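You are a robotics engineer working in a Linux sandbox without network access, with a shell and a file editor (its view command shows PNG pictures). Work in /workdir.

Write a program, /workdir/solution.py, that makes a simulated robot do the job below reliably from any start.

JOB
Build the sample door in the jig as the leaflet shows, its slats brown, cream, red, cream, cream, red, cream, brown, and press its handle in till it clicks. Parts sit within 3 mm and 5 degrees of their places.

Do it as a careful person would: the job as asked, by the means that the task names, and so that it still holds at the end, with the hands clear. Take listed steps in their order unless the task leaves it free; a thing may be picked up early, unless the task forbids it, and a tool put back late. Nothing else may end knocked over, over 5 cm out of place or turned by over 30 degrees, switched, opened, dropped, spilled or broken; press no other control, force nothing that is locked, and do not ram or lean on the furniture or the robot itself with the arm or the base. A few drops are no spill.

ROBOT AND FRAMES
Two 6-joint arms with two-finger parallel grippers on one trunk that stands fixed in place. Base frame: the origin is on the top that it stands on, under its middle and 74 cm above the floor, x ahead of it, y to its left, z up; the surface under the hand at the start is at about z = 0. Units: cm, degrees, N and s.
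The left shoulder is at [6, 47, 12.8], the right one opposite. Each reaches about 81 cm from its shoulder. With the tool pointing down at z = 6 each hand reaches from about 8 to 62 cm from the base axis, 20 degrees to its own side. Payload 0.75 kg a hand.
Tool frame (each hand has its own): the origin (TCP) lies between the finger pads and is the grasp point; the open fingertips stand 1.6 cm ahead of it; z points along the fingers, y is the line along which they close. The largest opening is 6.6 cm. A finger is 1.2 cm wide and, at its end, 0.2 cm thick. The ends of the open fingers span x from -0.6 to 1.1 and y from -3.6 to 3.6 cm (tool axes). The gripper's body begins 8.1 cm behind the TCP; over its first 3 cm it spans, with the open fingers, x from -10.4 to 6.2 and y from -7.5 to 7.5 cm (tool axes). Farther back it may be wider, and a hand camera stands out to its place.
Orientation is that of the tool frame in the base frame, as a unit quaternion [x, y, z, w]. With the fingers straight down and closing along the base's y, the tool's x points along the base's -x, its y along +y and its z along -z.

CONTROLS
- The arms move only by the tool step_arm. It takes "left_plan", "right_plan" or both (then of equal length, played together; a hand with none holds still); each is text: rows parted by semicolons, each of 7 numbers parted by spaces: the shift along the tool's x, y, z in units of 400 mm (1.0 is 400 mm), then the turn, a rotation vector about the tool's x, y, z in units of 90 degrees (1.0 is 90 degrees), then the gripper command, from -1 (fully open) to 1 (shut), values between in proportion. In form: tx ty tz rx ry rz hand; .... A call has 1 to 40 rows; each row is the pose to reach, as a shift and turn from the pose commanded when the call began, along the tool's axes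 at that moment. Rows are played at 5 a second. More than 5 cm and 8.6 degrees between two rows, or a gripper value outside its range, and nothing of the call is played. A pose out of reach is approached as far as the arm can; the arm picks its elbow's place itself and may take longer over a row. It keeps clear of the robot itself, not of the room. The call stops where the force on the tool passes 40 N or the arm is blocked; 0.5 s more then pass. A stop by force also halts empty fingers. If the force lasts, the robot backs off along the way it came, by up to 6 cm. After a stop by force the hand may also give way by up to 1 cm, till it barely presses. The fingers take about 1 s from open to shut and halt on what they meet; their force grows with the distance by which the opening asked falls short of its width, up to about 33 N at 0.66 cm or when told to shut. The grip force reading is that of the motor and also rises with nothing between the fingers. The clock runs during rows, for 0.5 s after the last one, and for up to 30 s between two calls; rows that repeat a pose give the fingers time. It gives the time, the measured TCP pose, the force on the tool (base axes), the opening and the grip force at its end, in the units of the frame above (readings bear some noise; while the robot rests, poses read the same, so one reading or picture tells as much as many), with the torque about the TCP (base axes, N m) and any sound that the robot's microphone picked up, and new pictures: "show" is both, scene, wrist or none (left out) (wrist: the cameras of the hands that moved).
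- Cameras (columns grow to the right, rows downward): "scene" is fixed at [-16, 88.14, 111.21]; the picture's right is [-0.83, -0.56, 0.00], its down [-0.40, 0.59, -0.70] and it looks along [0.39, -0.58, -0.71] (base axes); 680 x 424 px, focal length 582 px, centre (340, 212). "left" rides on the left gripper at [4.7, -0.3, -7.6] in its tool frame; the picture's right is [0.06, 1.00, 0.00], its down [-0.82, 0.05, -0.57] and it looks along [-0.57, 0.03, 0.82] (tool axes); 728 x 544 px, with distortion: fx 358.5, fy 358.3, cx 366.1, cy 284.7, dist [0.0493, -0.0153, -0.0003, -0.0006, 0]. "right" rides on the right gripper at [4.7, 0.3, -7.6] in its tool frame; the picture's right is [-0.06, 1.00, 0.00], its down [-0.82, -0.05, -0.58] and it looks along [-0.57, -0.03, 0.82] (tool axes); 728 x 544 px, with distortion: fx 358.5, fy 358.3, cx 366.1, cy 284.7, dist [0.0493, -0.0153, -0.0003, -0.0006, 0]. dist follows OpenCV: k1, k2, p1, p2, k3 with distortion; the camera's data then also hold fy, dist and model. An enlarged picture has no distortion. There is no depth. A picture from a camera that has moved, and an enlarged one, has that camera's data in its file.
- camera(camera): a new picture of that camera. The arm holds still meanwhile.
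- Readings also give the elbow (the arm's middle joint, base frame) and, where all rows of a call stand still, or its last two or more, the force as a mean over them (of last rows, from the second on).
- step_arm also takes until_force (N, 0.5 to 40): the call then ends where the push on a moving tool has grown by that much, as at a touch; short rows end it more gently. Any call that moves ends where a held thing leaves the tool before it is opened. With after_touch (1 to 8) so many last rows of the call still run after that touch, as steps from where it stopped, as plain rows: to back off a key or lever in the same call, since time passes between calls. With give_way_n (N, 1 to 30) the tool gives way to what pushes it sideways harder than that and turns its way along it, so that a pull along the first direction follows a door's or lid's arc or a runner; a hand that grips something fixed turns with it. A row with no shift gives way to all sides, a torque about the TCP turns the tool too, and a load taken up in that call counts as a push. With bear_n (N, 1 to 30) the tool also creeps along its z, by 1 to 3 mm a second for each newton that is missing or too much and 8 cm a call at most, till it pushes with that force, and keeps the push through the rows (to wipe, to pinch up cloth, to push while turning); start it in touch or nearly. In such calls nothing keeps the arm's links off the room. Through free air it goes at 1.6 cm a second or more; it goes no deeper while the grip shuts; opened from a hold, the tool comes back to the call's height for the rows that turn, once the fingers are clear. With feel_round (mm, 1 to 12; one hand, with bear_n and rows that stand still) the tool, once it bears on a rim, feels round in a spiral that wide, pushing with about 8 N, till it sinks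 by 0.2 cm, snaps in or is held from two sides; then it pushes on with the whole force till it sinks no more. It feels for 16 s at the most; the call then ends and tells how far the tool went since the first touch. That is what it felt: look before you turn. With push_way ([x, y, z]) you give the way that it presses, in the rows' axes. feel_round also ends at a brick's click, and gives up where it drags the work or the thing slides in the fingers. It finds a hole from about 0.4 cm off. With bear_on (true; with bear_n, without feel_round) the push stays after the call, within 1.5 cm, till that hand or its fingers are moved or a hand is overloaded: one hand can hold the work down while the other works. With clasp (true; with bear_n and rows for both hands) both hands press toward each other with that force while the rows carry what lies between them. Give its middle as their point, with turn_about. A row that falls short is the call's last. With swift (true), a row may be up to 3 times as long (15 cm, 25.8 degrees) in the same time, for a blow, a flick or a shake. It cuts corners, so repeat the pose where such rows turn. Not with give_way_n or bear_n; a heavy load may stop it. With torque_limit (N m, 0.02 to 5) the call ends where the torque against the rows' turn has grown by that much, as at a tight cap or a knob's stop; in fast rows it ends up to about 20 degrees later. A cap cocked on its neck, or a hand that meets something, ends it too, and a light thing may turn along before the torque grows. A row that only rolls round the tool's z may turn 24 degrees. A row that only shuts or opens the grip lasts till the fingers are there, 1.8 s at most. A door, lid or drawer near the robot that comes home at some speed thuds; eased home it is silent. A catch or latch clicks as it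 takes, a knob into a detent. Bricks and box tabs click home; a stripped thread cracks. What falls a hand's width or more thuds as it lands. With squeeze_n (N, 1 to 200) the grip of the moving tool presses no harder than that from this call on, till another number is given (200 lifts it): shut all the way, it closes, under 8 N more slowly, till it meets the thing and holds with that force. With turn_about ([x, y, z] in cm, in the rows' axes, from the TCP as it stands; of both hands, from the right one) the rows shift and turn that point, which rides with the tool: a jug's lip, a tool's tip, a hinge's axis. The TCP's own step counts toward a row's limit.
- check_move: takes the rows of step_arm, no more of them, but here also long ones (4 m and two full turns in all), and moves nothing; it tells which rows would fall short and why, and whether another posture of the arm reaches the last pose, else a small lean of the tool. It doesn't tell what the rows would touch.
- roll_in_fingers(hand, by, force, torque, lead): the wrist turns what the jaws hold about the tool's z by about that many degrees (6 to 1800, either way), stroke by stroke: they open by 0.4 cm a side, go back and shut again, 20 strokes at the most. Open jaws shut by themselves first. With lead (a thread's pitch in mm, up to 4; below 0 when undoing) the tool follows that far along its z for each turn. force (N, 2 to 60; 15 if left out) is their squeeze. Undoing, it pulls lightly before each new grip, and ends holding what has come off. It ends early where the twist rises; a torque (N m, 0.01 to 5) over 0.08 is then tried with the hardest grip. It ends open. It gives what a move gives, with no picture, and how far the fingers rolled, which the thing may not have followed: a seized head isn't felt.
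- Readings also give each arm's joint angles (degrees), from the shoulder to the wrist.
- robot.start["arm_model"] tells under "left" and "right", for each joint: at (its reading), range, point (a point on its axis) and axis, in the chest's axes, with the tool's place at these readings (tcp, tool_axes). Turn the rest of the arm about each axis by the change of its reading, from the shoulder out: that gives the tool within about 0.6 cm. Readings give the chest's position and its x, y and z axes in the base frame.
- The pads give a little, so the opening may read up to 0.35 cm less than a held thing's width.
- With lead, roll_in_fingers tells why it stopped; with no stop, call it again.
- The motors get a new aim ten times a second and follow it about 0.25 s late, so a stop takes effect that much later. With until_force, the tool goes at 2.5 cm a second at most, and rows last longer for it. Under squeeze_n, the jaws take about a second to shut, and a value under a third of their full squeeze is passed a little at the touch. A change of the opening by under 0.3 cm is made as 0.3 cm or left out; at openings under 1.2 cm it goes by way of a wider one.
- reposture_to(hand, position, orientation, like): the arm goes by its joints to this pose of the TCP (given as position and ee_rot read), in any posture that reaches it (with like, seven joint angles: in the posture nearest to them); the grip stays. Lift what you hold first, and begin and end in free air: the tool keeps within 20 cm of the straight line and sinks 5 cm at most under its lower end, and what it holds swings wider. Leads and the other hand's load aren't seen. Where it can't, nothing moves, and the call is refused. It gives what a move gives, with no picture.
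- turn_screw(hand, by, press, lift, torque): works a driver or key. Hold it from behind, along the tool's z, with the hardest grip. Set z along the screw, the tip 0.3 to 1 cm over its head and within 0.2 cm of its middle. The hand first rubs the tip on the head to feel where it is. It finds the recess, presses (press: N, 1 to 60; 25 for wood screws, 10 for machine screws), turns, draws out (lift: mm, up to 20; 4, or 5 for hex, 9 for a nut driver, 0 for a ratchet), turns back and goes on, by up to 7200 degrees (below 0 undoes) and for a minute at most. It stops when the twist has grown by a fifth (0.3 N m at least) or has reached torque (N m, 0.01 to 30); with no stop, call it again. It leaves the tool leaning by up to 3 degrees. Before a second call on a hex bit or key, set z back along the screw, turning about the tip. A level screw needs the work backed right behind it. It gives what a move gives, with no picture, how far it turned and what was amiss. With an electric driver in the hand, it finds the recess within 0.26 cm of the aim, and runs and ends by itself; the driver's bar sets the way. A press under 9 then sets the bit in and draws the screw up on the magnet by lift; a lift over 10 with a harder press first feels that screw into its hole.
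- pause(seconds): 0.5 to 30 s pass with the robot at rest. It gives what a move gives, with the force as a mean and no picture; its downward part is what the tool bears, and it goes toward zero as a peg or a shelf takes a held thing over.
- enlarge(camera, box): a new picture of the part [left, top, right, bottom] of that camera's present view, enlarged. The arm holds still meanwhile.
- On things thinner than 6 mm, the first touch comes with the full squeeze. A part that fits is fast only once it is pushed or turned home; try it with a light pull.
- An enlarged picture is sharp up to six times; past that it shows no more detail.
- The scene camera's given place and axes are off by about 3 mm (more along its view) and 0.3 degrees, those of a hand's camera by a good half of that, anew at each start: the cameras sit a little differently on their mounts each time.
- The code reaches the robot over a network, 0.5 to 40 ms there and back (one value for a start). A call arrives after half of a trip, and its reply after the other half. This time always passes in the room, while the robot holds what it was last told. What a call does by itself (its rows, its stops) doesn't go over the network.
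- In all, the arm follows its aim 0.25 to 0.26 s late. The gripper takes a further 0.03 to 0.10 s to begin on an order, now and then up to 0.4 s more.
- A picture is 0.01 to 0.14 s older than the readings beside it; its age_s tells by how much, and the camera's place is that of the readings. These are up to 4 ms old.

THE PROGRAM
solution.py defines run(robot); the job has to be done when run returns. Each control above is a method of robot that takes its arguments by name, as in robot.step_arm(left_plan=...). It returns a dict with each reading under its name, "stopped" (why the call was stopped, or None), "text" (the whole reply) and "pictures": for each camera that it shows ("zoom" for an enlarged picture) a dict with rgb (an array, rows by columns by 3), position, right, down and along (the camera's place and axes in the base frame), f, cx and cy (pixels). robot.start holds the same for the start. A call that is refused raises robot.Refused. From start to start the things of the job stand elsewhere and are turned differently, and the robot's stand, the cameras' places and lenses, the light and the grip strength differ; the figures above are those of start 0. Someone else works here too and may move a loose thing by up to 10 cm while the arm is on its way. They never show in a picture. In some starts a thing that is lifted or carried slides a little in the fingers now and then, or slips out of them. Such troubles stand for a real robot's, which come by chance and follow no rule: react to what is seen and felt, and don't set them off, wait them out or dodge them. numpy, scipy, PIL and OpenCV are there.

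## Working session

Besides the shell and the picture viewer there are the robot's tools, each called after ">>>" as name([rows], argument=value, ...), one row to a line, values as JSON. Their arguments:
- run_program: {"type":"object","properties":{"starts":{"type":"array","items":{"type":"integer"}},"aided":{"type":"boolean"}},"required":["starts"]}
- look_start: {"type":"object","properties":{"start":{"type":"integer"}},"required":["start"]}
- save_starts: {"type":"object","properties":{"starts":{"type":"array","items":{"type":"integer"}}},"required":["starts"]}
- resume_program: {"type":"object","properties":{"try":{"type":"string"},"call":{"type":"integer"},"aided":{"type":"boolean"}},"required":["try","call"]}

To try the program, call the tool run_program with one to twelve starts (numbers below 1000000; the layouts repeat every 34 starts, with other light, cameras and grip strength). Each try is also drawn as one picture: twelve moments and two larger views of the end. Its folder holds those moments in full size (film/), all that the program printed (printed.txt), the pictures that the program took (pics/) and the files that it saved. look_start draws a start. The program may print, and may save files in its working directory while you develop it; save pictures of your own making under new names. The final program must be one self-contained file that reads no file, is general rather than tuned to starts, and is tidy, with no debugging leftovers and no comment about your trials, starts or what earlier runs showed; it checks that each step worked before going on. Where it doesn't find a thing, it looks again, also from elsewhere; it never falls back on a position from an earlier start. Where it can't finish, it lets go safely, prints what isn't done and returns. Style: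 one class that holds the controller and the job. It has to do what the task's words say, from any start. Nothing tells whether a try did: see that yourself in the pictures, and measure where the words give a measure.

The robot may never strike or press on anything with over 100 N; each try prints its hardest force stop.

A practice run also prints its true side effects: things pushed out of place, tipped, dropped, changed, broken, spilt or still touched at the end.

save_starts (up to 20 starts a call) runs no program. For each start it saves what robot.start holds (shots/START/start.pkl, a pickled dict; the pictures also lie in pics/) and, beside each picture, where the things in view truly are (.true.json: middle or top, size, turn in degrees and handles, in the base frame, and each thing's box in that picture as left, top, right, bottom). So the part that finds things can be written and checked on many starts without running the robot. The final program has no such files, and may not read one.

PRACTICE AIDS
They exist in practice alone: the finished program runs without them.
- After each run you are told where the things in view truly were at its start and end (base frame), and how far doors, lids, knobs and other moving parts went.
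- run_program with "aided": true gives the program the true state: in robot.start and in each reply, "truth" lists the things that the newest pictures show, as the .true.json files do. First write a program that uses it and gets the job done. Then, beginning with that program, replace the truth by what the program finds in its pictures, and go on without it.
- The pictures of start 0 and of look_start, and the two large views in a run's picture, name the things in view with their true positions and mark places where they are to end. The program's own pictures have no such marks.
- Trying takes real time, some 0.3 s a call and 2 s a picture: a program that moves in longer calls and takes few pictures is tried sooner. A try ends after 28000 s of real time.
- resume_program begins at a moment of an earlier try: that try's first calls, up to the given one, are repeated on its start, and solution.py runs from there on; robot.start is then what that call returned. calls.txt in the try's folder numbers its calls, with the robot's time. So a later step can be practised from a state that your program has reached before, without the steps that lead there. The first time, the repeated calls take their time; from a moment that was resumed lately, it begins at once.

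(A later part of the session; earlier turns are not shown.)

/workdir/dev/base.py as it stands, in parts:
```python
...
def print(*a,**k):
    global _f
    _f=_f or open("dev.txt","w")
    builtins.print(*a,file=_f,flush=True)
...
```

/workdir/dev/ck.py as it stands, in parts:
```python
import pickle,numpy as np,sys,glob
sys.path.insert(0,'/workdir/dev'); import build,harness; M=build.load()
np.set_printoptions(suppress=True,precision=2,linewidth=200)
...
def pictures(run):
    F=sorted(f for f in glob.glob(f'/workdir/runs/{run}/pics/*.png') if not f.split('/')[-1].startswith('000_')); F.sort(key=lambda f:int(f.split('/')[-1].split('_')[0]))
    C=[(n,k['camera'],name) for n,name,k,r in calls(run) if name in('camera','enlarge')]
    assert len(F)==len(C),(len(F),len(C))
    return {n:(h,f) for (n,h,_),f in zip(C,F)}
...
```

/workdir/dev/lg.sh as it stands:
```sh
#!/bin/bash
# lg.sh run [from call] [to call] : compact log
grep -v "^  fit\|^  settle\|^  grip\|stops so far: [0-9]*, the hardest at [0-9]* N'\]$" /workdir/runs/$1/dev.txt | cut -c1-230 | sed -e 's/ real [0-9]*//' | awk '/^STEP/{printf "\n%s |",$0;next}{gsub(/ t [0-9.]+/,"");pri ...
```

>>> run_program(starts=[103,104,105,106,107,108,109,110,111,112,113,114])

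```text
start 103: the program ran to its end; ended at 1414 s after 898 calls; force stops 3, the hardest at 60 N; side effects: none; picture: runs/043_start103/film.png
truly, at the start (base frame, cm): grooved oak stile middle [39.2, -41.4, 1.0], turned -85.0 degrees; grooved oak stile middle [37.9, -52.4, 1.0], turned -85.0 degrees; plain oak rail middle [29.3, -2.7, 1.5], turned -84.0 degrees; walnut slat middle [42.9, 10.5, 0.8], turned -179.0 degrees; maple slat middle [17.5, 1.3, 0.8], turned -134.0 degrees; cherry slat middle [52.0, 28.6, 0.8], turned 88.0 degrees; maple slat middle [19.7, 25.2, 0.8], turned 139.0 degrees; plain oak rail middle [17.2, -21.1, 1.5], turned 106.0 degrees; maple slat middle [60.5, -11.8, 0.8], turned 1.0 degrees; cherry slat middle [30.3, 22.3, 0.8], turned -87.0 degrees; maple slat middle [35.5, 30.1, 0.8], turned 89.0 degrees; walnut slat middle [41.1, 23.1, 0.8], turned -103.0 degrees; slotted oak rail middle [57.9, -22.9, 1.5], turned 173.0 degrees; brass carrying handle middle [7.0, -32.1, 0.7], turned 169.0 degrees; leaflet middle [67.4, 23.0, 13.3], turned -90.0 degrees
truly, at the end (base frame, cm): grooved oak stile middle [41.0, -19.1, 12.8], turned -90.0 degrees; grooved oak stile middle [41.0, -0.9, 12.8], turned 90.0 degrees; plain oak rail middle [41.0, -10.0, 4.5], turned 90.0 degrees; walnut slat middle [41.0, -9.9, 20.9], turned -90.0 degrees; maple slat middle [41.0, -10.0, 8.4], turned 90.0 degrees; cherry slat middle [41.0, -9.9, 17.7], turned 90.0 degrees; maple slat middle [41.0, -9.9, 19.3], turned 90.0 degrees; plain oak rail middle [41.0, -9.9, 13.9], turned -90.0 degrees; maple slat middle [41.0, -9.9, 16.2], turned -90.0 degrees; cherry slat middle [41.0, -10.0, 10.0], turned -90.0 degrees; maple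 slat middle [41.0, -9.9, 11.6], turned -90.0 degrees; walnut slat middle [41.0, -9.9, 6.8], turned -90.0 degrees; slotted oak rail middle [41.0, -9.9, 23.2], turned -90.0 degrees; brass carrying handle middle [41.0, -9.9, 25.9], turned -91.0 degrees
Part 1: the right hand doesn't get to the handle.
Part 1: the right hand doesn't get to the handle.
Part 7: the slat has slipped out of the left hand.
Part 14: the right hand doesn't get to the handle.
Part 14: the handle has slipped out of the right hand.
Part 14: the right arm was stopped on its way.
The door is built and its handle has clicked in.
The tops of the stiles are within 1.5 mm of their places.

start 104: the program ran to its end; ended at 1908 s after 1403 calls; force stops 0; side effects: none; picture: runs/043_start104/film.png
truly, at the start (base frame, cm): grooved oak stile middle [38.6, -28.2, 1.0], turned -89.0 degrees; grooved oak stile middle [50.1, -39.0, 1.0], turned -115.0 degrees; plain oak rail middle [13.6, -9.0, 1.5], turned -49.0 degrees; walnut slat middle [60.7, -0.9, 0.8], turned -66.0 degrees; maple slat middle [15.8, 19.2, 0.8], turned -94.0 degrees; cherry slat middle [50.4, 28.6, 0.8], turned -80.0 degrees; maple slat middle [38.8, 32.5, 0.8], turned -92.0 degrees; plain oak rail middle [28.4, -35.4, 1.5], turned -167.0 degrees; maple slat middle [45.1, 27.4, 0.8], turned -88.0 degrees; cherry slat middle [33.1, 24.8, 0.8], turned -96.0 degrees; maple slat middle [26.1, 0.6, 0.8], turned -85.0 degrees; walnut slat middle [42.2, 31.0, 0.8], turned -90.0 degrees; slotted oak rail middle [48.2, -2.9, 1.5], turned -87.0 degrees; brass carrying handle middle [41.4, -20.9, 0.7], turned -143.0 degrees; leaflet middle [65.9, 36.7, 13.3], turned -95.0 degrees
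truly, at the end (base frame, cm): grooved oak stile middle [41.0, -9.1, 12.8], turned -90.0 degrees; grooved oak stile middle [41.0, 9.2, 12.8], turned 90.0 degrees; plain oak rail middle [41.0, 0.0, 4.5], turned -90.0 degrees; walnut slat middle [41.0, 0.1, 20.9], turned -90.0 degrees; maple slat middle [41.0, 0.0, 8.4], turned 90.0 degrees; cherry slat middle [41.0, 0.1, 17.8], turned -90.0 degrees; plain oak rail middle [41.0, 0.2, 13.9], turned -90.0 degrees; maple slat middle [41.0, 0.1, 16.2], turned -90.0 degrees; cherry slat middle [41.0, 0.0, 10.0], turned -90.0 degrees; maple slat middle [41.0, 0.2, 19.3], turned -90.0 degrees; walnut slat middle [41.0, 0.0, 6.8], turned 90.0 degrees; slotted oak rail middle [41.0, 0.3, 23.2], turned -90.0 degrees; brass carrying handle middle [38.3, 33.9, 0.7], turned -56.0 degrees; leaflet middle [65.9, 36.7, 13.3], turned -95.0 degrees
Part 1: the stile isn't where it was.
Part 3: no free way for the left arm.
Part 13: a rail isn't as it seemed from afar.
Part 13: a rail isn't as it seemed from afar.
Part 13: a rail isn't as it seemed from afar.
Part 14: the handle doesn't go in.
Part 14: the handle doesn't go in.
Part 14: the handle doesn't go in.
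Part 14: the handle doesn't go in.
Part 14: the handle doesn't go in.
Part 14: the handle doesn't go in.
Part 14: the handle doesn't go in.
Part 14: the handle doesn't go in.
Part 14: the handle doesn't go in.
Part 14: the handle doesn't go in.
Part 14: the handle doesn't go in.
Part 14: the handle doesn't go in.
Part 14: the handle doesn't go in.
Part 14: the handle doesn't go in.
Part 14: the handle doesn't go in.
Not done: the handle can't be brought into its place. Not in place: brass handle.

start 105: the program ran to its end; ended at 1522 s after 897 calls; force stops 0; side effects: none; picture: runs/043_start105/film.png
truly, at the start (base frame, cm): grooved oak stile middle [47.3, -41.6, 1.0], turned -87.0 degrees; grooved oak stile middle [43.5, -51.4, 1.0], turned -79.0 degrees; plain oak rail middle [24.8, -9.4, 1.5], turned -95.0 degrees; walnut slat middle [42.7, 21.9, 0.8], turned -85.0 degrees; maple slat middle [24.2, 26.0, 0.8], turned -90.0 degrees; cherry slat middle [54.6, -16.4, 0.8], turned -124.0 degrees; maple slat middle [33.6, 24.9, 0.8], turned -96.0 degrees; plain oak rail middle [22.8, -37.9, 1.5], turned 18.0 degrees; maple slat middle [49.1, 16.1, 0.8], turned -81.0 degrees; cherry slat middle [12.3, 8.7, 0.8], turned -106.0 degrees; maple slat middle [19.4, 16.3, 0.8], turned -97.0 degrees; walnut slat middle [32.8, 8.5, 0.8], turned -5.0 degrees; slotted oak rail middle [11.0, -14.7, 1.5], turned -73.0 degrees; brass carrying handle middle [12.6, -27.3, 0.7], turned -7.0 degrees; leaflet middle [62.6, 25.5, 13.3], turned -90.0 degrees
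truly, at the end (base frame, cm): grooved oak stile middle [36.0, -19.1, 12.8], turned -90.0 degrees; grooved oak stile middle [36.0, -0.9, 12.8], turned 90.0 degrees; plain oak rail middle [36.0, -10.0, 13.9], turned 90.0 degrees; walnut slat middle [36.0, -10.0, 6.8], turned -90.0 degrees; maple slat middle [36.0, -10.0, 8.4], turned -90.0 degrees; cherry slat middle [36.0, -10.0, 10.0], turned -90.0 degrees; maple slat middle [36.0, -10.0, 19.3], turned -90.0 degrees; plain oak rail middle [36.0, -10.0, 4.5], turned -90.0 degrees; maple slat middle [36.0, -10.0, 16.2], turned -90.0 degrees; cherry slat middle [36.0, -10.0, 17.7], turned 90.0 degrees; maple slat middle [36.0, -10.0, 11.6], turned 90.0 degrees; walnut slat middle [36.0, -10.0, 20.9], turned 90.0 degrees; slotted oak rail middle [36.0, -10.0, 23.2], turned -90.0 degrees; brass carrying handle middle [36.0, -10.0, 25.9], turned 90.0 degrees
Part 2: the stile has slipped out of the right hand.
Part 2: the right arm was stopped on its way.
Part 8: no oak rail is to be seen.
Part 14: the right arm was stopped on its way.
The door is built and its handle has clicked in.
The tops of the stiles are within 1.6 mm of their places.

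start 106: the program ran to its end; ended at 1031 s after 667 calls; force stops 0; side effects: none; picture: runs/043_start106/film.png
truly, at the start (base frame, cm): grooved oak stile middle [47.0, -30.8, 1.0], turned -81.0 degrees; grooved oak stile middle [35.9, -41.7, 1.0], turned -105.0 degrees; plain oak rail middle [20.6, 19.1, 1.5], turned 16.0 degrees; walnut slat middle [31.2, 36.8, 0.8], turned 82.0 degrees; maple slat middle [12.9, 30.2, 0.8], turned 44.0 degrees; cherry slat middle [49.0, 33.4, 0.8], turned -109.0 degrees; maple slat middle [38.1, 34.5, 0.8], turned -84.0 degrees; plain oak rail middle [9.4, -9.7, 1.5], turned -73.0 degrees; maple slat middle [50.2, 14.7, 0.8], turned -112.0 degrees; cherry slat middle [32.2, -1.5, 0.8], turned 106.0 degrees; maple slat middle [16.8, 3.0, 0.8], turned 6.0 degrees; walnut slat middle [42.7, 32.4, 0.8], turned -92.0 degrees; slotted oak rail middle [55.7, -17.4, 1.5], turned 26.0 degrees; brass carrying handle middle [55.9, -3.2, 0.7], turned -113.0 degrees; leaflet middle [66.9, 37.4, 13.3], turned -89.0 degrees
truly, at the end (base frame, cm): grooved oak stile middle [41.0, -9.1, 12.8], turned -90.0 degrees; grooved oak stile middle [41.0, 9.1, 12.8], turned 90.0 degrees; plain oak rail middle [41.0, 0.0, 13.9], turned -90.0 degrees; walnut slat middle [41.0, 0.0, 6.8], turned 90.0 degrees; maple slat middle [41.0, 0.0, 8.4], turned 90.0 degrees; cherry slat middle [41.0, 0.0, 17.7], turned 90.0 degrees; maple slat middle [41.0, 0.0, 16.2], turned 90.0 degrees; plain oak rail middle [41.0, 0.0, 4.5], turned -90.0 degrees; maple slat middle [41.0, 0.0, 11.6], turned 90.0 degrees; cherry slat middle [41.0, 0.0, 10.0], turned -90.0 degrees; maple slat middle [41.0, 0.0, 19.3], turned 90.0 degrees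; walnut slat middle [41.0, 0.0, 20.9], turned 90.0 degrees; slotted oak rail middle [41.0, 0.1, 23.2], turned -91.0 degrees; brass carrying handle middle [41.0, 0.1, 25.9], turned -90.0 degrees; leaflet middle [66.9, 37.4, 13.3], turned -89.0 degrees
The door is built and its handle has clicked in.
The tops of the stiles are within 1.4 mm of their places.

start 107: the program ran to its end; ended at 1149 s after 744 calls; force stops 0; side effects: none; picture: runs/043_start107/film.png
truly, at the start (base frame, cm): grooved oak stile middle [46.6, -23.5, 1.0], turned -86.0 degrees; grooved oak stile middle [52.1, -36.6, 1.0], turned -112.0 degrees; plain oak rail middle [26.9, 1.3, 1.5], turned -91.0 degrees; walnut slat middle [12.9, 29.7, 0.8], turned 168.0 degrees; maple slat middle [44.1, 19.4, 0.8], turned -8.0 degrees; cherry slat middle [24.3, 14.0, 0.8], turned 10.0 degrees; maple slat middle [9.5, 18.8, 0.8], turned 3.0 degrees; plain oak rail middle [13.7, -6.8, 1.5], turned 123.0 degrees; maple slat middle [56.2, 7.1, 0.8], turned -170.0 degrees; cherry slat middle [29.4, 32.7, 0.8], turned 97.0 degrees; maple slat middle [52.6, 36.3, 0.8], turned -106.0 degrees; walnut slat middle [44.0, 35.6, 0.8], turned -105.0 degrees; slotted oak rail middle [58.5, -4.8, 1.5], turned 82.0 degrees; brass carrying handle middle [30.4, -31.7, 0.7], turned -39.0 degrees
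truly, at the end (base frame, cm): grooved oak stile middle [41.0, -9.1, 12.8], turned -90.0 degrees; grooved oak stile middle [41.0, 9.1, 12.8], turned 90.0 degrees; plain oak rail middle [41.0, -0.1, 13.9], turned -90.0 degrees; walnut slat middle [41.0, 0.0, 6.8], turned 90.0 degrees; maple slat middle [41.0, 0.0, 11.6], turned 90.0 degrees; cherry slat middle [41.0, -0.1, 17.7], turned -90.0 degrees; maple slat middle [41.0, 0.0, 8.4], turned -90.0 degrees; plain oak rail middle [41.0, 0.0, 4.5], turned 90.0 degrees; maple slat middle [41.0, -0.1, 19.3], turned 90.0 degrees; cherry slat middle [41.0, 0.0, 10.0], turned -90.0 degrees; maple slat middle [41.0, -0.1, 16.2], turned -90.0 degrees; walnut slat middle [41.0, -0.1, 20.9], turned 90.0 degrees; slotted oak rail middle [41.0, -0.1, 23.2], turned -90.0 degrees; brass carrying handle middle [41.0, -0.1, 25.9], turned 89.0 degrees
The door is built and its handle has clicked in.
The tops of the stiles are within 1.5 mm of their places.

start 108: the program ran to its end; ended at 1112 s after 721 calls; force stops 0; side effects: none; picture: runs/043_start108/film.png
truly, at the start (base frame, cm): grooved oak stile middle [31.3, -36.1, 1.0], turned -96.0 degrees; grooved oak stile middle [39.3, -46.4, 1.0], turned -96.0 degrees; plain oak rail middle [16.3, 0.4, 1.5], turned 14.0 degrees; walnut slat middle [51.9, 5.9, 0.8], turned -14.0 degrees; maple slat middle [4.7, 17.2, 0.8], turned 52.0 degrees; cherry slat middle [38.5, 28.3, 0.8], turned -85.0 degrees; maple slat middle [28.3, 26.1, 0.8], turned -89.0 degrees; plain oak rail middle [6.5, -29.3, 1.5], turned -18.0 degrees; maple slat middle [52.4, -8.7, 0.8], turned 154.0 degrees; cherry slat middle [17.9, 13.7, 0.8], turned 78.0 degrees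; maple slat middle [22.6, 36.1, 0.8], turned 89.0 degrees; walnut slat middle [33.6, 29.1, 0.8], turned -91.0 degrees; slotted oak rail middle [7.9, -16.3, 1.5], turned 117.0 degrees; brass carrying handle middle [53.1, -20.4, 0.7], turned 58.0 degrees; leaflet middle [54.2, 32.5, 13.3], turned -89.0 degrees
truly, at the end (base frame, cm): grooved oak stile middle [31.0, -14.1, 12.8], turned -90.0 degrees; grooved oak stile middle [31.0, 4.1, 12.8], turned 90.0 degrees; plain oak rail middle [31.0, -5.0, 13.9], turned 90.0 degrees; walnut slat middle [31.0, -4.9, 20.9], turned -90.0 degrees; maple slat middle [31.0, -5.0, 11.6], turned 90.0 degrees; cherry slat middle [31.0, -5.0, 17.7], turned 90.0 degrees; maple slat middle [31.0, -5.0, 8.4], turned 90.0 degrees; plain oak rail middle [31.0, -5.0, 4.5], turned 90.0 degrees; maple slat middle [31.0, -5.0, 16.2], turned -90.0 degrees; cherry slat middle [31.0, -5.0, 10.0], turned -90.0 degrees; maple slat middle [31.0, -5.0, 19.3], turned -90.0 degrees; walnut slat middle [31.0, -5.0, 6.8], turned 90.0 degrees; slotted oak rail middle [31.0, -5.1, 23.2], turned 90.0 degrees; brass carrying handle middle [31.0, -5.1, 25.9], turned 89.0 degrees; leaflet middle [54.2, 32.5, 13.3], turned -89.0 degrees
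Part 4: the left arm was stopped on its way.
Part 10: the slat has slipped out of the left hand.
The door is built and its handle has clicked in.
The tops of the stiles are within 1.4 mm of their places.

start 109: the program ran to its end; ended at 1233 s after 840 calls; force stops 0; side effects: none; picture: runs/043_start109/film.png
truly, at the start (base frame, cm): grooved oak stile middle [47.4, -35.7, 1.0], turned -86.0 degrees; grooved oak stile middle [44.0, -51.4, 1.0], turned -58.0 degrees; plain oak rail middle [11.9, -13.9, 1.5], turned 144.0 degrees; walnut slat middle [46.6, 22.4, 0.8], turned -90.0 degrees; maple slat middle [17.7, 5.9, 0.8], turned 129.0 degrees; cherry slat middle [52.2, 26.2, 0.8], turned 75.0 degrees; maple slat middle [35.7, 16.1, 0.8], turned -97.0 degrees; plain oak rail middle [8.4, -32.6, 1.5], turned 154.0 degrees; maple slat middle [53.9, -16.4, 0.8], turned 126.0 degrees; cherry slat middle [41.0, 22.2, 0.8], turned 89.0 degrees; maple slat middle [28.1, 5.2, 0.8], turned 88.0 degrees; walnut slat middle [24.9, 24.9, 0.8], turned 50.0 degrees; slotted oak rail middle [59.3, -26.3, 1.5], turned 1.0 degrees; brass carrying handle middle [21.5, -48.8, 0.7], turned -19.0 degrees; leaflet middle [67.4, 23.0, 13.3], turned -90.0 degrees
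truly, at the end (base frame, cm): grooved oak stile middle [41.0, -19.1, 12.8], turned -90.0 degrees; grooved oak stile middle [41.0, -0.9, 12.8], turned 90.0 degrees; plain oak rail middle [41.0, -10.0, 13.9], turned 90.0 degrees; walnut slat middle [41.0, -10.0, 20.9], turned -90.0 degrees; maple slat middle [41.0, -10.0, 8.4], turned -90.0 degrees; cherry slat middle [41.0, -10.0, 17.7], turned -90.0 degrees; maple slat middle [41.0, -10.0, 11.6], turned -90.0 degrees; plain oak rail middle [41.0, -10.0, 4.5], turned -90.0 degrees; maple slat middle [41.0, -10.0, 16.2], turned 90.0 degrees; cherry slat middle [41.0, -10.0, 10.0], turned -90.0 degrees; maple slat middle [41.0, -10.0, 19.3], turned -90.0 degrees; walnut slat middle [41.0, -10.0, 6.8], turned 90.0 degrees; slotted oak rail middle [41.0, -10.0, 23.2], turned 90.0 degrees; brass carrying handle middle [41.0, -10.0, 25.9], turned 90.0 degrees
Part 1: the stile has slipped out of the right hand.
Part 8: the rail doesn't go in.
Part 11: the left arm was stopped on its way.
The door is built and its handle has clicked in.
The tops of the stiles are within 1.0 mm of their places.

start 110: the program ran to its end; ended at 1160 s after 733 calls; force stops 0; side effects: none; picture: runs/043_start110/film.png
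truly, at the start (base frame, cm): grooved oak stile middle [46.4, -21.6, 1.0], turned -85.0 degrees; grooved oak stile middle [42.4, -37.7, 1.0], turned -116.0 degrees; plain oak rail middle [32.3, -7.6, 1.5], turned -109.0 degrees; walnut slat middle [46.4, 31.8, 0.8], turned -84.0 degrees; maple slat middle [21.8, 11.9, 0.8], turned -127.0 degrees; cherry slat middle [50.9, 33.4, 0.8], turned -90.0 degrees; maple slat middle [9.4, 26.5, 0.8], turned -87.0 degrees; plain oak rail middle [12.4, -26.2, 1.5], turned -125.0 degrees; maple slat middle [55.1, 31.0, 0.8], turned -90.0 degrees; cherry slat middle [25.4, 29.6, 0.8], turned -62.0 degrees; maple slat middle [40.8, 20.9, 0.8], turned -1.0 degrees; walnut slat middle [35.0, 39.9, 0.8], turned 95.0 degrees; slotted oak rail middle [63.9, -0.8, 1.5], turned 178.0 degrees; brass carrying handle middle [11.6, -9.5, 0.7], turned -131.0 degrees
truly, at the end (base frame, cm): grooved oak stile middle [41.0, -9.1, 12.8], turned -90.0 degrees; grooved oak stile middle [41.0, 9.1, 12.8], turned 90.0 degrees; plain oak rail middle [41.0, 0.0, 4.5], turned 90.0 degrees; walnut slat middle [41.0, 0.0, 6.8], turned 90.0 degrees; maple slat middle [41.0, 0.0, 11.6], turned -90.0 degrees; cherry slat middle [41.0, 0.0, 10.0], turned 90.0 degrees; maple slat middle [41.0, 0.0, 8.4], turned 90.0 degrees; plain oak rail middle [41.0, 0.0, 13.9], turned -90.0 degrees; maple slat middle [41.0, 0.0, 19.3], turned -90.0 degrees; cherry slat middle [41.0, 0.0, 17.7], turned 90.0 degrees; maple slat middle [41.0, 0.0, 16.2], turned -90.0 degrees; walnut slat middle [41.0, 0.0, 20.9], turned 90.0 degrees; slotted oak rail middle [41.0, 0.1, 23.2], turned 90.0 degrees; brass carrying handle middle [41.0, 0.1, 25.9], turned 90.0 degrees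; leaflet middle [66.9, 31.6, 13.3], turned -90.0 degrees
Part 3: the fingers have no room at the rail.
Part 9: the left arm was stopped on its way.
Part 12: the slat has slipped out of the left hand.
The door is built and its handle has clicked in.
The tops of the stiles are within 1.5 mm of their places.

start 111: the program ran to its end; ended at 1056 s after 692 calls; force stops 5, the hardest at 52 N; side effects: sd walnut1 is still touched; picture: runs/043_start111/film.png
truly, at the start (base frame, cm): grooved oak stile middle [44.3, -35.5, 1.0], turned -83.0 degrees; grooved oak stile middle [41.6, -43.1, 1.0], turned -86.0 degrees; plain oak rail middle [26.9, -6.3, 1.5], turned 106.0 degrees; walnut slat middle [31.0, 23.3, 0.8], turned 85.0 degrees; maple slat middle [15.8, 29.3, 0.8], turned 131.0 degrees; cherry slat middle [45.0, 14.9, 0.8], turned -1.0 degrees; maple slat middle [11.1, 15.9, 0.8], turned -167.0 degrees; plain oak rail middle [13.1, 1.2, 1.5], turned -93.0 degrees; maple slat middle [54.8, 28.2, 0.8], turned -89.0 degrees; cherry slat middle [24.9, 8.3, 0.8], turned -177.0 degrees; maple slat middle [52.4, -5.4, 0.8], turned -75.0 degrees; walnut slat middle [41.9, 28.9, 0.8], turned 141.0 degrees; slotted oak rail middle [49.7, -26.2, 1.5], turned -173.0 degrees; brass carrying handle middle [9.5, -23.5, 0.7], turned 153.0 degrees
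truly, at the end (base frame, cm): grooved oak stile middle [41.0, -14.1, 12.8], turned -90.0 degrees; grooved oak stile middle [41.0, 4.1, 12.8], turned 90.0 degrees; plain oak rail middle [41.0, -5.0, 4.5], turned 90.0 degrees; walnut slat middle [24.0, 47.0, 31.5], turned 0.0 degrees; maple slat middle [41.0, -5.0, 16.2], turned -90.0 degrees; cherry slat middle [41.0, -5.0, 10.0], turned 90.0 degrees; maple slat middle [41.0, -5.0, 8.4], turned 90.0 degrees; plain oak rail middle [41.0, -5.0, 13.9], turned 90.0 degrees; maple slat middle [41.0, -5.0, 11.6], turned 90.0 degrees; cherry slat middle [41.0, -5.0, 17.8], turned -90.0 degrees; maple slat middle [41.0, -5.0, 19.4], turned -91.0 degrees; walnut slat middle [41.0, -5.0, 6.8], turned 90.0 degrees; slotted oak rail middle [49.7, -26.2, 1.5], turned -173.0 degrees
Part 4: the slat isn't where it was.
Part 12: the left arm was stopped on its way.
Part 12: the slat isn't made out in the left hand.
Part 12: the slat isn't made out in the left hand.
Part 12: the slat isn't made out in the left hand.
Part 12: the slat isn't made out in the left hand.
Part 12: the slat isn't made out in the left hand.
Part 12: the slat isn't made out in the left hand.
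Part 12: the slat isn't made out in the left hand.
Part 12: the slat isn't made out in the left hand.
Part 12: the slat isn't made out in the left hand.
Part 12: something lies where the slat was to be laid down.
Part 12: something lies where the slat was to be laid down.
Part 12: something lies where the slat was to be laid down.
Part 12: something lies where the slat was to be laid down.
Not done: the slat can't be brought into its place. Not in place: brown slat, oak slotted rail, brass handle.

start 112: the program ran to its end; ended at 1110 s after 735 calls; force stops 0; side effects: none; picture: runs/043_start112/film.png
truly, at the start (base frame, cm): grooved oak stile middle [52.8, -38.5, 1.0], turned -80.0 degrees; grooved oak stile middle [49.9, -48.6, 1.0], turned -92.0 degrees; plain oak rail middle [21.4, -13.1, 1.5], turned 20.0 degrees; walnut slat middle [41.4, 30.3, 0.8], turned 84.0 degrees; maple slat middle [19.3, 33.7, 0.8], turned 2.0 degrees; cherry slat middle [45.9, 21.8, 0.8], turned -89.0 degrees; maple slat middle [32.1, 24.8, 0.8], turned -93.0 degrees; plain oak rail middle [20.7, -37.2, 1.5], turned 162.0 degrees; maple slat middle [48.8, 3.1, 0.8], turned 88.0 degrees; cherry slat middle [23.6, 13.7, 0.8], turned -109.0 degrees; maple slat middle [36.2, 32.6, 0.8], turned -93.0 degrees; walnut slat middle [14.2, 19.8, 0.8], turned -120.0 degrees; slotted oak rail middle [57.6, -13.6, 1.5], turned -60.0 degrees; brass carrying handle middle [12.1, -4.6, 0.7], turned -13.0 degrees; leaflet middle [62.2, 27.9, 13.3], turned -91.0 degrees
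truly, at the end (base frame, cm): grooved oak stile middle [36.0, -0.9, 12.8], turned 90.0 degrees; grooved oak stile middle [36.0, -19.1, 12.8], turned -90.0 degrees; plain oak rail middle [36.0, -10.0, 4.5], turned -90.0 degrees; walnut slat middle [36.0, -10.0, 6.8], turned -90.0 degrees; maple slat middle [36.0, -10.0, 16.2], turned -90.0 degrees; cherry slat middle [36.0, -10.0, 17.7], turned -90.0 degrees; maple slat middle [36.0, -10.0, 8.4], turned 90.0 degrees; plain oak rail middle [36.0, -10.0, 13.9], turned 90.0 degrees; maple slat middle [36.0, -10.0, 19.3], turned 90.0 degrees; cherry slat middle [36.0, -10.0, 10.0], turned -90.0 degrees; maple slat middle [36.0, -10.0, 11.6], turned -90.0 degrees; walnut slat middle [36.0, -10.0, 20.9], turned 90.0 degrees; slotted oak rail middle [36.0, -10.0, 23.2], turned 90.0 degrees; brass carrying handle middle [36.0, -10.0, 25.9], turned 89.0 degrees; leaflet middle [62.2, 27.9, 13.3], turned -91.0 degrees
Part 1: the right hand doesn't get to the slotted rail.
Part 3: the rail has slipped out of the right hand.
The door is built and its handle has clicked in.
The tops of the stiles are within 1.7 mm of their places.

start 113: the program ran to its end; ended at 1048 s after 706 calls; force stops 0; side effects: none; picture: runs/043_start113/film.png
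truly, at the start (base frame, cm): grooved oak stile middle [48.5, -29.6, 1.0], turned -93.0 degrees; grooved oak stile middle [46.3, -37.9, 1.0], turned -85.0 degrees; plain oak rail middle [14.0, -27.4, 1.5], turned 165.0 degrees; walnut slat middle [47.0, 46.3, 0.8], turned 87.0 degrees; maple slat middle [42.3, 30.1, 0.8], turned -84.0 degrees; cherry slat middle [47.7, 12.1, 0.8], turned -78.0 degrees; maple slat middle [37.9, 31.0, 0.8], turned -90.0 degrees; plain oak rail middle [17.2, -0.6, 1.5], turned 94.0 degrees; maple slat middle [53.3, 23.5, 0.8], turned -96.0 degrees; cherry slat middle [7.7, 17.9, 0.8], turned 86.0 degrees; maple slat middle [22.0, 34.3, 0.8], turned 150.0 degrees; walnut slat middle [27.2, 14.7, 0.8], turned 34.0 degrees; slotted oak rail middle [61.2, -17.1, 1.5], turned -7.0 degrees; brass carrying handle middle [20.0, -37.9, 0.7], turned 157.0 degrees; leaflet middle [67.3, 24.8, 13.3], turned -89.0 degrees
truly, at the end (base frame, cm): grooved oak stile middle [41.0, 9.1, 12.8], turned 90.0 degrees; grooved oak stile middle [41.0, -9.1, 12.8], turned -90.0 degrees; plain oak rail middle [41.0, 0.0, 4.5], turned 90.0 degrees; walnut slat middle [41.0, 0.0, 20.9], turned 90.0 degrees; maple slat middle [41.0, 0.0, 16.2], turned -90.0 degrees; cherry slat middle [41.0, 0.0, 17.7], turned 90.0 degrees; maple slat middle [41.0, 0.0, 11.6], turned 90.0 degrees; plain oak rail middle [41.0, 0.0, 13.9], turned 90.0 degrees; maple slat middle [41.0, 0.0, 8.4], turned 90.0 degrees; cherry slat middle [41.0, 0.0, 10.0], turned -90.0 degrees; maple slat middle [41.0, 0.0, 19.3], turned -90.0 degrees; walnut slat middle [41.0, 0.0, 6.8], turned -90.0 degrees; slotted oak rail middle [41.0, 0.0, 23.2], turned 90.0 degrees; brass carrying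 handle middle [41.0, 0.0, 25.9], turned 89.0 degrees
The door is built and its handle has clicked in.
The tops of the stiles are within 0.8 mm of their places.

start 114: the program ran to its end; ended at 1161 s after 736 calls; force stops 0; side effects: none; picture: runs/043_start114/film.png
truly, at the start (base frame, cm): grooved oak stile middle [45.3, -39.7, 1.0], turned -83.0 degrees; grooved oak stile middle [35.5, -47.1, 1.0], turned -91.0 degrees; plain oak rail middle [13.1, -8.3, 1.5], turned 26.0 degrees; walnut slat middle [35.1, 18.0, 0.8], turned -101.0 degrees; maple slat middle [8.7, 6.0, 0.8], turned -100.0 degrees; cherry slat middle [47.3, -13.4, 0.8], turned -71.0 degrees; maple slat middle [14.4, 34.4, 0.8], turned -162.0 degrees; plain oak rail middle [30.0, -52.7, 1.5], turned 0.0 degrees; maple slat middle [44.4, 23.4, 0.8], turned -84.0 degrees; cherry slat middle [17.9, 18.6, 0.8], turned 67.0 degrees; maple slat middle [39.9, 27.7, 0.8], turned 92.0 degrees; walnut slat middle [27.2, 21.9, 0.8], turned 107.0 degrees; slotted oak rail middle [6.0, -28.4, 1.5], turned -85.0 degrees; brass carrying handle middle [41.5, -30.4, 0.7], turned 32.0 degrees; leaflet middle [57.4, 21.1, 13.3], turned -90.0 degrees
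truly, at the end (base frame, cm): grooved oak stile middle [31.0, -0.9, 12.8], turned 90.0 degrees; grooved oak stile middle [31.0, -19.1, 12.8], turned -90.0 degrees; plain oak rail middle [31.0, -10.0, 13.9], turned -90.0 degrees; walnut slat middle [31.0, -10.0, 20.9], turned -90.0 degrees; maple slat middle [31.0, -10.0, 19.3], turned -90.0 degrees; cherry slat middle [31.0, -10.0, 10.0], turned -90.0 degrees; maple slat middle [31.0, -10.0, 8.4], turned -90.0 degrees; plain oak rail middle [31.0, -10.0, 4.5], turned -90.0 degrees; maple slat middle [31.0, -10.0, 11.6], turned -90.0 degrees; cherry slat middle [31.0, -10.0, 17.7], turned 90.0 degrees; maple slat middle [31.0, -10.0, 16.2], turned 90.0 degrees; walnut slat middle [31.0, -10.0, 6.8], turned 90.0 degrees; slotted oak rail middle [31.0, -10.0, 23.2], turned 90.0 degrees; brass carrying handle middle [31.0, -10.0, 25.9], turned 90.0 degrees; leaflet middle [57.4, 21.1, 13.3], turned -90.0 degrees
Part 13: the fingers have no room at the slotted rail.
The door is built and its handle has clicked in.
The tops of the stiles are within 1.5 mm of their places.
```

```bash
cd /workdir; dev/lg.sh 043_start104 | tail -52 | cut -c1-520 | head -34
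```

```text
STEP 5 left call 300 t 464.8 | hand_over ['left'] call 301; step_aside ['right'] call 301;
STEP 5 right call 317 t 495.6 | watch ['slat'] call 318;   trace thread 0 [ 8.21  0.08 -2.12 -7.78  0.06 -1.8 ] [-0.9   1.17  0.09];
STEP 6 None call 333 t 521.0 | confirm [] call 333;   heights [-0.16 -0.17];
STEP 6 None call 334 t 521.0 | pick ['slat'] call 334;
STEP 6 left call 343 t 534.2 | hand_over ['left'] call 344; step_aside ['right'] call 344;
STEP 6 right call 359 t 556.5 | watch ['slat'] call 360;   trace thread 0 [ 8.18 -0.   -2.05 -7.82  0.04 -1.9 ] [ 1.08  0.55 -0.17];
STEP 7 None call 376 t 583.3 | confirm [] call 376;   heights [-0.15 -0.16];
STEP 7 None call 377 t 583.3 | inspect ['rail'] call 377;
STEP 7 None call 380 t 594.0 | pick ['rail'] call 380;
STEP 7 right call 388 t 605.9 | hand_over ['right'] call 389;
STEP 7 left call 405 t 628.1 | watch ['rail'] call 406;   trace thread 0 [ 8.06  0.24 -1.92 -7.94  0.1  -2.08] [ 0.42 -0.56  0.5 ];
STEP 8 None call 423 t 657.4 | confirm [] call 423;   heights [ 0.05 -0.17];
STEP 8 None call 424 t 657.4 | pick ['slat'] call 424;
STEP 8 left call 434 t 673.7 | hand_over ['left'] call 435;
STEP 8 right call 449 t 689.6 | watch ['slat'] call 450;   trace thread 0 [ 8.33  0.19 -1.83 -7.67  0.13 -1.64] [1.96 0.71 0.21];
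STEP 9 None call 467 t 716.9 | confirm [] call 467;   heights [-0.15 -0.1 ];
STEP 9 None call 468 t 716.9 | pick ['slat'] call 468;
STEP 9 left call 477 t 729.4 | hand_over ['left'] call 478;
STEP 9 right call 493 t 748.2 | watch ['slat'] call 494;   trace thread 0 [ 8.17 -0.11 -1.9  -7.83 -0.03 -1.65] [-1.36  0.91 -0.26];
STEP 10 None call 509 t 775.3 | confirm [] call 509;   heights [-0.05 -0.03];
STEP 10 None call 510 t 775.3 | pick ['slat'] call 510;
STEP 10 right call 519 t 789.2 | hand_over ['right'] call 520;
STEP 10 left call 534 t 806.2 | watch ['slat'] call 535;   trace thread 0 [ 8.14  0.05 -1.88 -7.86 -0.03 -2.02] [ 1.48 -0.49  0.3 ];
STEP 11 None call 551 t 832.3 | confirm [] call 551;   heights [0.05 0.05];
STEP 11 None call 552 t 832.3 | pick ['slat'] call 552;
STEP 11 left call 563 t 849.5 | hand_over ['left'] call 564;
STEP 11 right call 579 t 869.0 | watch ['slat'] call 580;   trace thread 0 [ 8.11 -0.02 -1.86 -7.89  0.04 -1.69] [-0.44  0.59 -0.22];
STEP 12 None call 595 t 897.0 | confirm [] call 595;   heights [-0.   -0.04];
STEP 12 None call 596 t 897.0 | pick ['slotted rail'] call 596; PRINT Part 13: a rail isn't as it seemed from afar.;
STEP 12 None call 599 t 906.7 | pick ['slotted rail'] call 599; PRINT Part 13: a rail isn't as it seemed from afar.;
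STEP 12 None call 602 t 914.2 | pick ['slotted rail'] call 602; PRINT Part 13: a rail isn't as it seemed from afar.;
STEP 12 None call 605 t 921.7 | pick ['slotted rail'] call 605;
STEP 12 right call 616 t 937.5 | hand_over ['right'] call 617;
STEP 12 left call 630 t 955.8 | watch ['slotted rail'] call 631;   trace thread 0 [ 8.1  -0.03 -1.68 -7.9   0.02 -1.63] [-0.08  0.15 -0.2 ];
```

```bash
cd /workdir; dev/lg.sh 043_start111 | tail -22 | cut -c1-620
```

```text
STEP 10 right call 502 t 790.7 | hand_over ['right'] call 503;
STEP 10 left call 517 t 807.8 | watch ['slat'] call 518;   trace thread 0 [ 7.61 -0.02 -1.27 -8.39 -0.02 -1.34] [ 0.06 -0.27  0.01];
STEP 11 None call 532 t 827.7 | confirm [] call 532;   heights [-0.06 -0.05];
STEP 11 None call 533 t 827.7 | pick ['slat'] call 533;
STEP 11 left call 546 t 846.2 | hand_over ['left'] call 547;   STOP left call 548 [ -39.   -1.  121.  -18.   59. -121.] [28. 23.  8.] stopped in row 4 (left hand): the held thing left the tool; the commanded pose is now the measured one ['stopped in row 4 (left hand): the held thing left th; PRINT Part 12: the left arm was stopped on its way.;
STEP 11 None call 549 t 848.5 | examine [] call 552;   trace locate slat 1.38 0 138.0 0.99 0.95 [0.96 0.91 0.97] [30.74 23.04  0.71] [0.01 0.   1.  ];   trace locate slat 1.37 0 138.0 1.0 0.96 [0.96 0.91 0.97] [30.74 23.04  0.71] [-0.01 -0.    1.  ];   trace locate slat 1.37 0 138.0 0.99 0.96 [0.96 0.91 0.97] [30.74 23.04  0.71] [-0.01 -0.    1.  ];   trace locate slat 1.37 0 138.0 1.0 0.95 [0.96 0.91 0.97] [30.74 23.04  0.71] [0.01 0.   1.  ];   trace locate slat 1.35 0 138.0 1.0 0.95 [0.96 0.91 0.97] [30.74 23.04  0.72] [-0.01 -0.    1.  ];   trace locate slat 1.35 0 138.0 1.0 0.95 [0.96 0.93 0.97] [30.75 23.04
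STEP 11 left call 564 t 874.8 | hand_over ['left'] call 565; PRINT Part 12: the slat isn't made out in the left hand.;
STEP 11 left call 573 t 889.5 | hand_over ['left'] call 574; PRINT Part 12: the slat isn't made out in the left hand.;
STEP 11 left call 581 t 899.0 | hand_over ['left'] call 582; PRINT Part 12: the slat isn't made out in the left hand.;
STEP 11 left call 589 t 905.9 | hand_over ['left'] call 590; PRINT Part 12: the slat isn't made out in the left hand.;
STEP 11 left call 597 t 912.4 | hand_over ['left'] call 598; PRINT Part 12: the slat isn't made out in the left hand.;
STEP 11 left call 605 t 918.8 | hand_over ['left'] call 606; step_aside ['right'] call 606;
STEP 11 left call 609 t 928.4 | hand_over ['left'] call 610; PRINT Part 12: the slat isn't made out in the left hand.;
STEP 11 left call 617 t 937.4 | hand_over ['left'] call 618; step_aside ['right'] call 618; PRINT Part 12: the slat isn't made out in the left hand.;
STEP 11 left call 626 t 950.5 | hand_over ['left'] call 627; PRINT Part 12: the slat isn't made out in the left hand.;
STEP 11 left call 634 t 958.4 | hand_over ['left'] call 635; PRINT Part 12: the slat isn't made out in the left hand.;
STEP 11 left call 642 t 966.5 | hand_over ['left'] call 643; step_aside ['right'] call 643;
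STEP 11 left call 646 t 974.5 | hand_over ['left'] call 647;
STEP 11 left call 649 t 978.2 | put_down ['left'] call 650; step_aside ['right'] call 650;   STOP left call 655 [ -83.   27.  119.   73.   80. -148.] [29. 17.  6.] stopped in row 6 (left hand): the force on the tool passed its limit at 48 N (the readings are from after the stop); the commanded pose is now the measured o; PRINT Part 12: something lies where the slat was to be laid down.;
STEP 11 left call 658 t 997.0 | put_down ['left'] call 659;   STOP left call 664 [ -6.  41.  87. -22. 108. 157.] [37. 37.  3.] stopped in row 10 (left hand): the force on the tool passed its limit at 41 N (the readings are from after the stop); the commanded pose is now the measured one ['; PRINT Part 12: something lies where the slat was to be laid down.;
STEP 11 left call 667 t 1014.4 | put_down ['left'] call 668;   STOP left call 672 [ -64.   18.  135. -125.   47.  151.] [14.  4.  4.] stopped in row 9 (left hand): the force on the tool passed its limit at 52 N (the readings are from after the stop); the commanded pose is now the measured o; PRINT Part 12: something lies where the slat was to be laid down.;
STEP 11 left call 675 t 1024.6 | put_down ['left'] call 676;   STOP left call 681 [ -23.   38.   93.   31.  103. -157.] [39. 44.  3.] stopped in row 9 (left hand): the force on the tool passed its limit at 41 N (the readings are from after the stop); the commanded pose is now the measured o; PRINT Part 12: something lies where the slat was to be laid down.; PRINT Not done: the slat can't be brought into its place. Not in place: brown slat, oak slotted rail, brass handle.; finish [] call 684; put_down ['left'] call 684;   STOP left call 688 [ -36.   22.  128.   81.   65. -149.] [44. 42.  4.] stopped in row 9 (left
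```

```bash
cd /workdir; awk '/call 549/,/call 582/' runs/043_start111/dev.txt | grep -v "trace locate" | cut -c1-190 | awk 'NR<=30 || /STEP|PRINT|hand_over/ || NR%6==0' | head -90
```

```text
STEP 11 None call 549 t 848.5
  fit 170 call 552 10:1.00 | [ 0.12 -0.02 -0.02  0.11  0.04  0.06] 0.0s
examine [] call 552 t 851.3 real 780
  fit 171 call 556 138:0.99 | [-0.18  0.09 -0.09  0.27 -0.43 -0.35] [ 0.12 -0.02 -0.01  0.08 -0.12  0.29] [ 0.05  0.02 -0.03  0.01  0.06 -0.19] 0.1s
  fit 172 call 556 138:1.00 | [ 0.17 -0.11 -0.09 -0.2   0.43 -0.45] [ 0.12 -0.03 -0.01  0.08 -0.12  0.29] [ 0.05  0.02 -0.03  0.01  0.06 -0.19] 0.1s
  fit 173 call 556 138:0.99 | [ 0.16 -0.05 -0.09 -0.27  0.43 -0.54] [ 0.13 -0.02 -0.02  0.08 -0.12  0.29] [ 0.05  0.02 -0.03  0.01  0.06 -0.19] 0.1s
  fit 174 call 556 138:1.00 | [-0.18  0.06 -0.09  0.2  -0.43 -0.58] [ 0.13 -0.02 -0.01  0.08 -0.12  0.29] [ 0.05  0.02 -0.04  0.01  0.06 -0.19] 0.1s
  fit 175 call 556 138:1.00 | [ 0.2   0.16 -0.92 -0.18 -5.55 -1.19] [ 0.13 -0.02 -0.02  0.09 -0.12  0.28] [ 0.05  0.03 -0.04  0.01  0.05 -0.18] 0.1s
  fit 176 call 556 138:1.00 | [ 0.23  0.1  -0.92  0.06 -5.56 -1.46] [ 0.14 -0.02 -0.02  0.1  -0.14  0.28] [ 0.04  0.03 -0.05  0.01  0.06 -0.18] 0.1s
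pick ['slat'] call 556 t 861.2 real 787
  fit 177 call 558 23:1.00 | [-0.03 -0.03  0.1  -0.13  0.23  0.14] [-0.12 -0.07  0.   -0.01 -0.1  -0.23] 0.0s
  settle l 0.11 n=0 0.11 0.32
  fit 178 call 560 16:1.00 | [ 0.02  0.11 -0.11  0.03 -0.06 -0.03] [ 0.02 -0.04 -0.   -0.01  0.    0.18] 0.1s
  settle l 0.12 n=0 0.12 0.07
  grip l 0.0 -> 1.19 F 32.9 n=2
STEP 11 left call 564 t 874.8
  fit 179 call 565 13:1.00 | [ 0.12 -0.08 -0.11 -0.43 -2.21 -0.27] [0. 0. 0. 0. 0. 0.] 0.0s
hand_over ['left'] call 565 t 874.8 real 798
  fit 180 call 567 13:0.62 | [0.83 0.01 0.23 0.14 2.56 0.16] [0. 0. 0. 0. 0. 0.] 0.1s
  fit 181 call 567 10:0.70 | [0.82 0.   0.19 0.17 2.27 0.02] [0. 0. 0. 0. 0. 0.] 0.1s
  fit 182 call 567 10:0.80 | [-0.66  0.01 -0.43  0.38  6.92 -0.02] [0. 0. 0. 0. 0. 0.] 0.0s
  fit 183 call 567 16:0.50 | [-0.25 -0.03 -0.14 -0.44 -4.96  0.4 ] [0. 0. 0. 0. 0. 0.] 0.1s
  fit 184 call 567 12:0.42 | [-0.36  0.09 -0.69  1.21  2.88  0.44] [0. 0. 0. 0. 0. 0.] 0.1s
  fit 185 call 567 17:0.47 | [ 0.36 -0.03 -0.16  0.23  4.86  0.45] [0. 0. 0. 0. 0. 0.] 0.1s
  fit 186 call 567 12:0.67 | [ 1.05  0.03 -0.22  0.63 -5.24  0.58] [0. 0. 0. 0. 0. 0.] 0.1s
  fit 187 call 567 12:0.83 | [ 1.07 -0.    0.12  0.53  0.19 -0.15] [0. 0. 0. 0. 0. 0.] 0.0s
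  fit 188 call 567 12:0.58 | [ 0.68  0.01 -0.36  0.58  1.47  0.18] [0. 0. 0. 0. 0. 0.] 0.1s
  fit 189 call 567 12:0.67 | [ 1.27 -0.02  0.55  0.57 -0.17 -0.15] [0. 0. 0. 0. 0. 0.] 0.1s
  fit 190 call 567 11:0.73 | [-0.36 -0.01  0.25  0.16  3.88  0.06] [0. 0. 0. 0. 0. 0.] 0.1s
  fit 191 call 567 26:0.65 | [ 0.5   0.05  0.95 -0.73 -8.66  0.51] [0. 0. 0. 0. 0. 0.] 0.1s
  fit 197 call 571 45:0.44 | [-0.07  0.02 -0.4   0.17 -2.48  0.12] [-0.03 -0.03  0.05  0.   -0.   -0.01] [ 0.08 -0.03 -0.    0.01  0.08  0.02] 0.1s
  fit 203 call 571 32:0.44 | [ 0.8   0.02  0.4  -0.4  -3.73  0.05] [ 0.06  0.01 -0.01 -0.    0.02  0.03] [-0.01  0.03 -0.03  0.01 -0.    0.01] 0.1s
PRINT Part 12: the slat isn't made out in the left hand.
  grip l 0.0 -> 1.19 F 33.2 n=2
STEP 11 left call 573 t 889.5
  fit 212 call 574 11:0.27 | [-0.7   0.   -0.02 -0.02  2.8   0.01] [0. 0. 0. 0. 0. 0.] 0.0s
  fit 218 call 574 11:0.82 | [ 0.04  0.   -0.29  0.61  3.24  0.19] [0. 0. 0. 0. 0. 0.] 0.0s
hand_over ['left'] call 574 t 889.5 real 814
  fit 223 call 576 10:0.80 | [ 1.23 -0.   -0.43  0.12  5.17 -0.09] [0. 0. 0. 0. 0. 0.] 0.0s
  fit 229 call 576 12:0.67 | [ 1.23 -0.03 -0.18  0.4  -0.07 -0.34] [0. 0. 0. 0. 0. 0.] 0.1s
  fit 235 call 576 25:0.76 | [ 0.5   0.02  1.2  -0.65  4.87  0.3 ] [0. 0. 0. 0. 0. 0.] 0.0s
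  fit 241 call 579 44:0.36 | [ 0.46 -0.04 -0.41 -0.02 -4.12  0.5 ] [ 0.    0.03 -0.03 -0.13 -0.03  0.  ] [-0.07 -0.02  0.07 -0.05 -0.11 -0.01] 0.1s
  fit 247 call 579 37:0.35 | [ 0.5   0.02 -0.13 -0.06  2.81  0.43] [ 0.    0.    0.01 -0.07 -0.01  0.01] [ 0.   -0.    0.   -0.   -0.    0.02] 0.1s
PRINT Part 12: the slat isn't made out in the left hand.
STEP 11 left call 581 t 899.0
  fit 250 call 582 13:0.77 | [-0.01 -0.01  0.01 -0.    0.35 -0.24] [0. 0. 0. 0. 0. 0.] 0.1s
```

```bash
cd /workdir; dev/lg.sh 043_start104 | tail -19 | cut -c1-520 | head -6; cd dev; cat mont.py; cat > /tmp/pics.py <<'E'
import sys; sys.path.insert(0,'/workdir/dev')
from ck import *
run=sys.argv[1]; P=pictures(run); want=[int(a) for a in sys.argv[3:]]
if len(want)==2 and want[1]<0: want=[n for n in P if want[0]<=n<=-want[1]]
ims=[]
for n in want:
    h,f=P[n]; im=cv2.resize(cv2.imread(f),(480,360)); cv2.putText(im,f'{n} {h}',(2,14),0,.5,(0,0,0),3); cv2.putText(im,f'{n} {h}',(2,14),0,.5,(0,255,255),1); ims.append(im)
c=3 if len(ims)<=9 else 4
while len(ims)%c: ims.append(0*ims[0])
cv2.imwrite(sys.argv[2],np.vstack([np.hstack(ims[i:i+c]) for i in range(0,len(ims),c)])); print(want)
E
cp /tmp/pics.py /workdir/dev/pics.py; python pics.py 043_start111 /tmp/m1.png 556 -579; python pics.py 043_start104 /tmp/m2.png 596 -646
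```

```text
STEP 12 left call 630 t 955.8 | watch ['slotted rail'] call 631;   trace thread 0 [ 8.1  -0.03 -1.68 -7.9   0.02 -1.63] [-0.08  0.15 -0.2 ];
STEP 13 None call 645 t 979.6 | confirm [] call 645;   heights [-0.17 -0.12];
STEP 13 None call 646 t 979.6 | pick ['handle'] call 646;
STEP 13 right call 656 t 993.5 | hand_over ['right'] call 657;
STEP 13 left call 675 t 1013.9 | watch ['handle'] call 676;   trace thread 0 [ 3.28 -0.07 -0.   -2.72 -0.07  0.02] [-0.28  0.21 -0.04];   trace thread 1 [ 3.26 -0.09 -0.05 -2.74 -0.03 -0.04] [-1.19  0.17 -0.64];   trace thread 2 [ 3.15 -0.03  0.01 -2.85 -0.06  0.08] [0.11 0.73 0.21];   trace thread 3 [ 3.21 -0.09 -0.07 -2.79 -0.   -0.04] [-2.01  0.29 -0.82]; PRINT Part 14: the handle doesn't go in.;
STEP 13 left call 724 t 1077.1 | watch ['handle'] call 725;   trace thread 0 [ 3.25 -0.01  0.01 -2.75 -0.04  0.02] [-1.11  0.07  0.29];   trace thread 1 [ 3.3  -0.04 -0.01 -2.7  -0.1  -0.06] [-0.89 -0.42  0.62];   trace thread 2 [ 3.24 -0.04 -0.06 -2.76 -0.01 -0.05] [-0.27  0.1  -0.28];   trace thread 3 [ 3.29 -0.02 -0.04 -2.71 -0.02 -0.03] [-1.25  0.09 -0.02]; PRINT Part 14: the handle doesn't go in.;
import cv2,numpy as np,sys
# usage: mont.py out cols scale rot files...
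out,cols,sc,rot=sys.argv[1],int(sys.argv[2]),float(sys.argv[3]),int(sys.argv[4])
ims=[cv2.imread(f) for f in sys.argv[5:]]
if rot: ims=[cv2.rotate(i,cv2.ROTATE_180) for i in ims]
ims=[cv2.resize(i,None,fx=sc,fy=sc,interpolation=cv2.INTER_AREA if sc<1 else cv2.INTER_CUBIC) for i in ims]
H=max(i.shape[0] for i in ims);W=max(i.shape[1] for i in ims)
rows=(len(ims)+cols-1)//cols
M=np.zeros((rows*H,cols*W,3),np.uint8)
for k,i in enumerate(ims): M[k//cols*H:k//cols*H+i.shape[0],k%cols*W:k%cols*W+i.shape[1]]=i
cv2.imwrite(out,M)
[556, 558, 560, 565, 567, 570, 571, 574, 576, 578, 579]
[596, 599, 602, 605, 608, 611, 617, 619, 621, 622, 624, 625, 631, 634, 635, 637, 638, 640, 641, 646]
```

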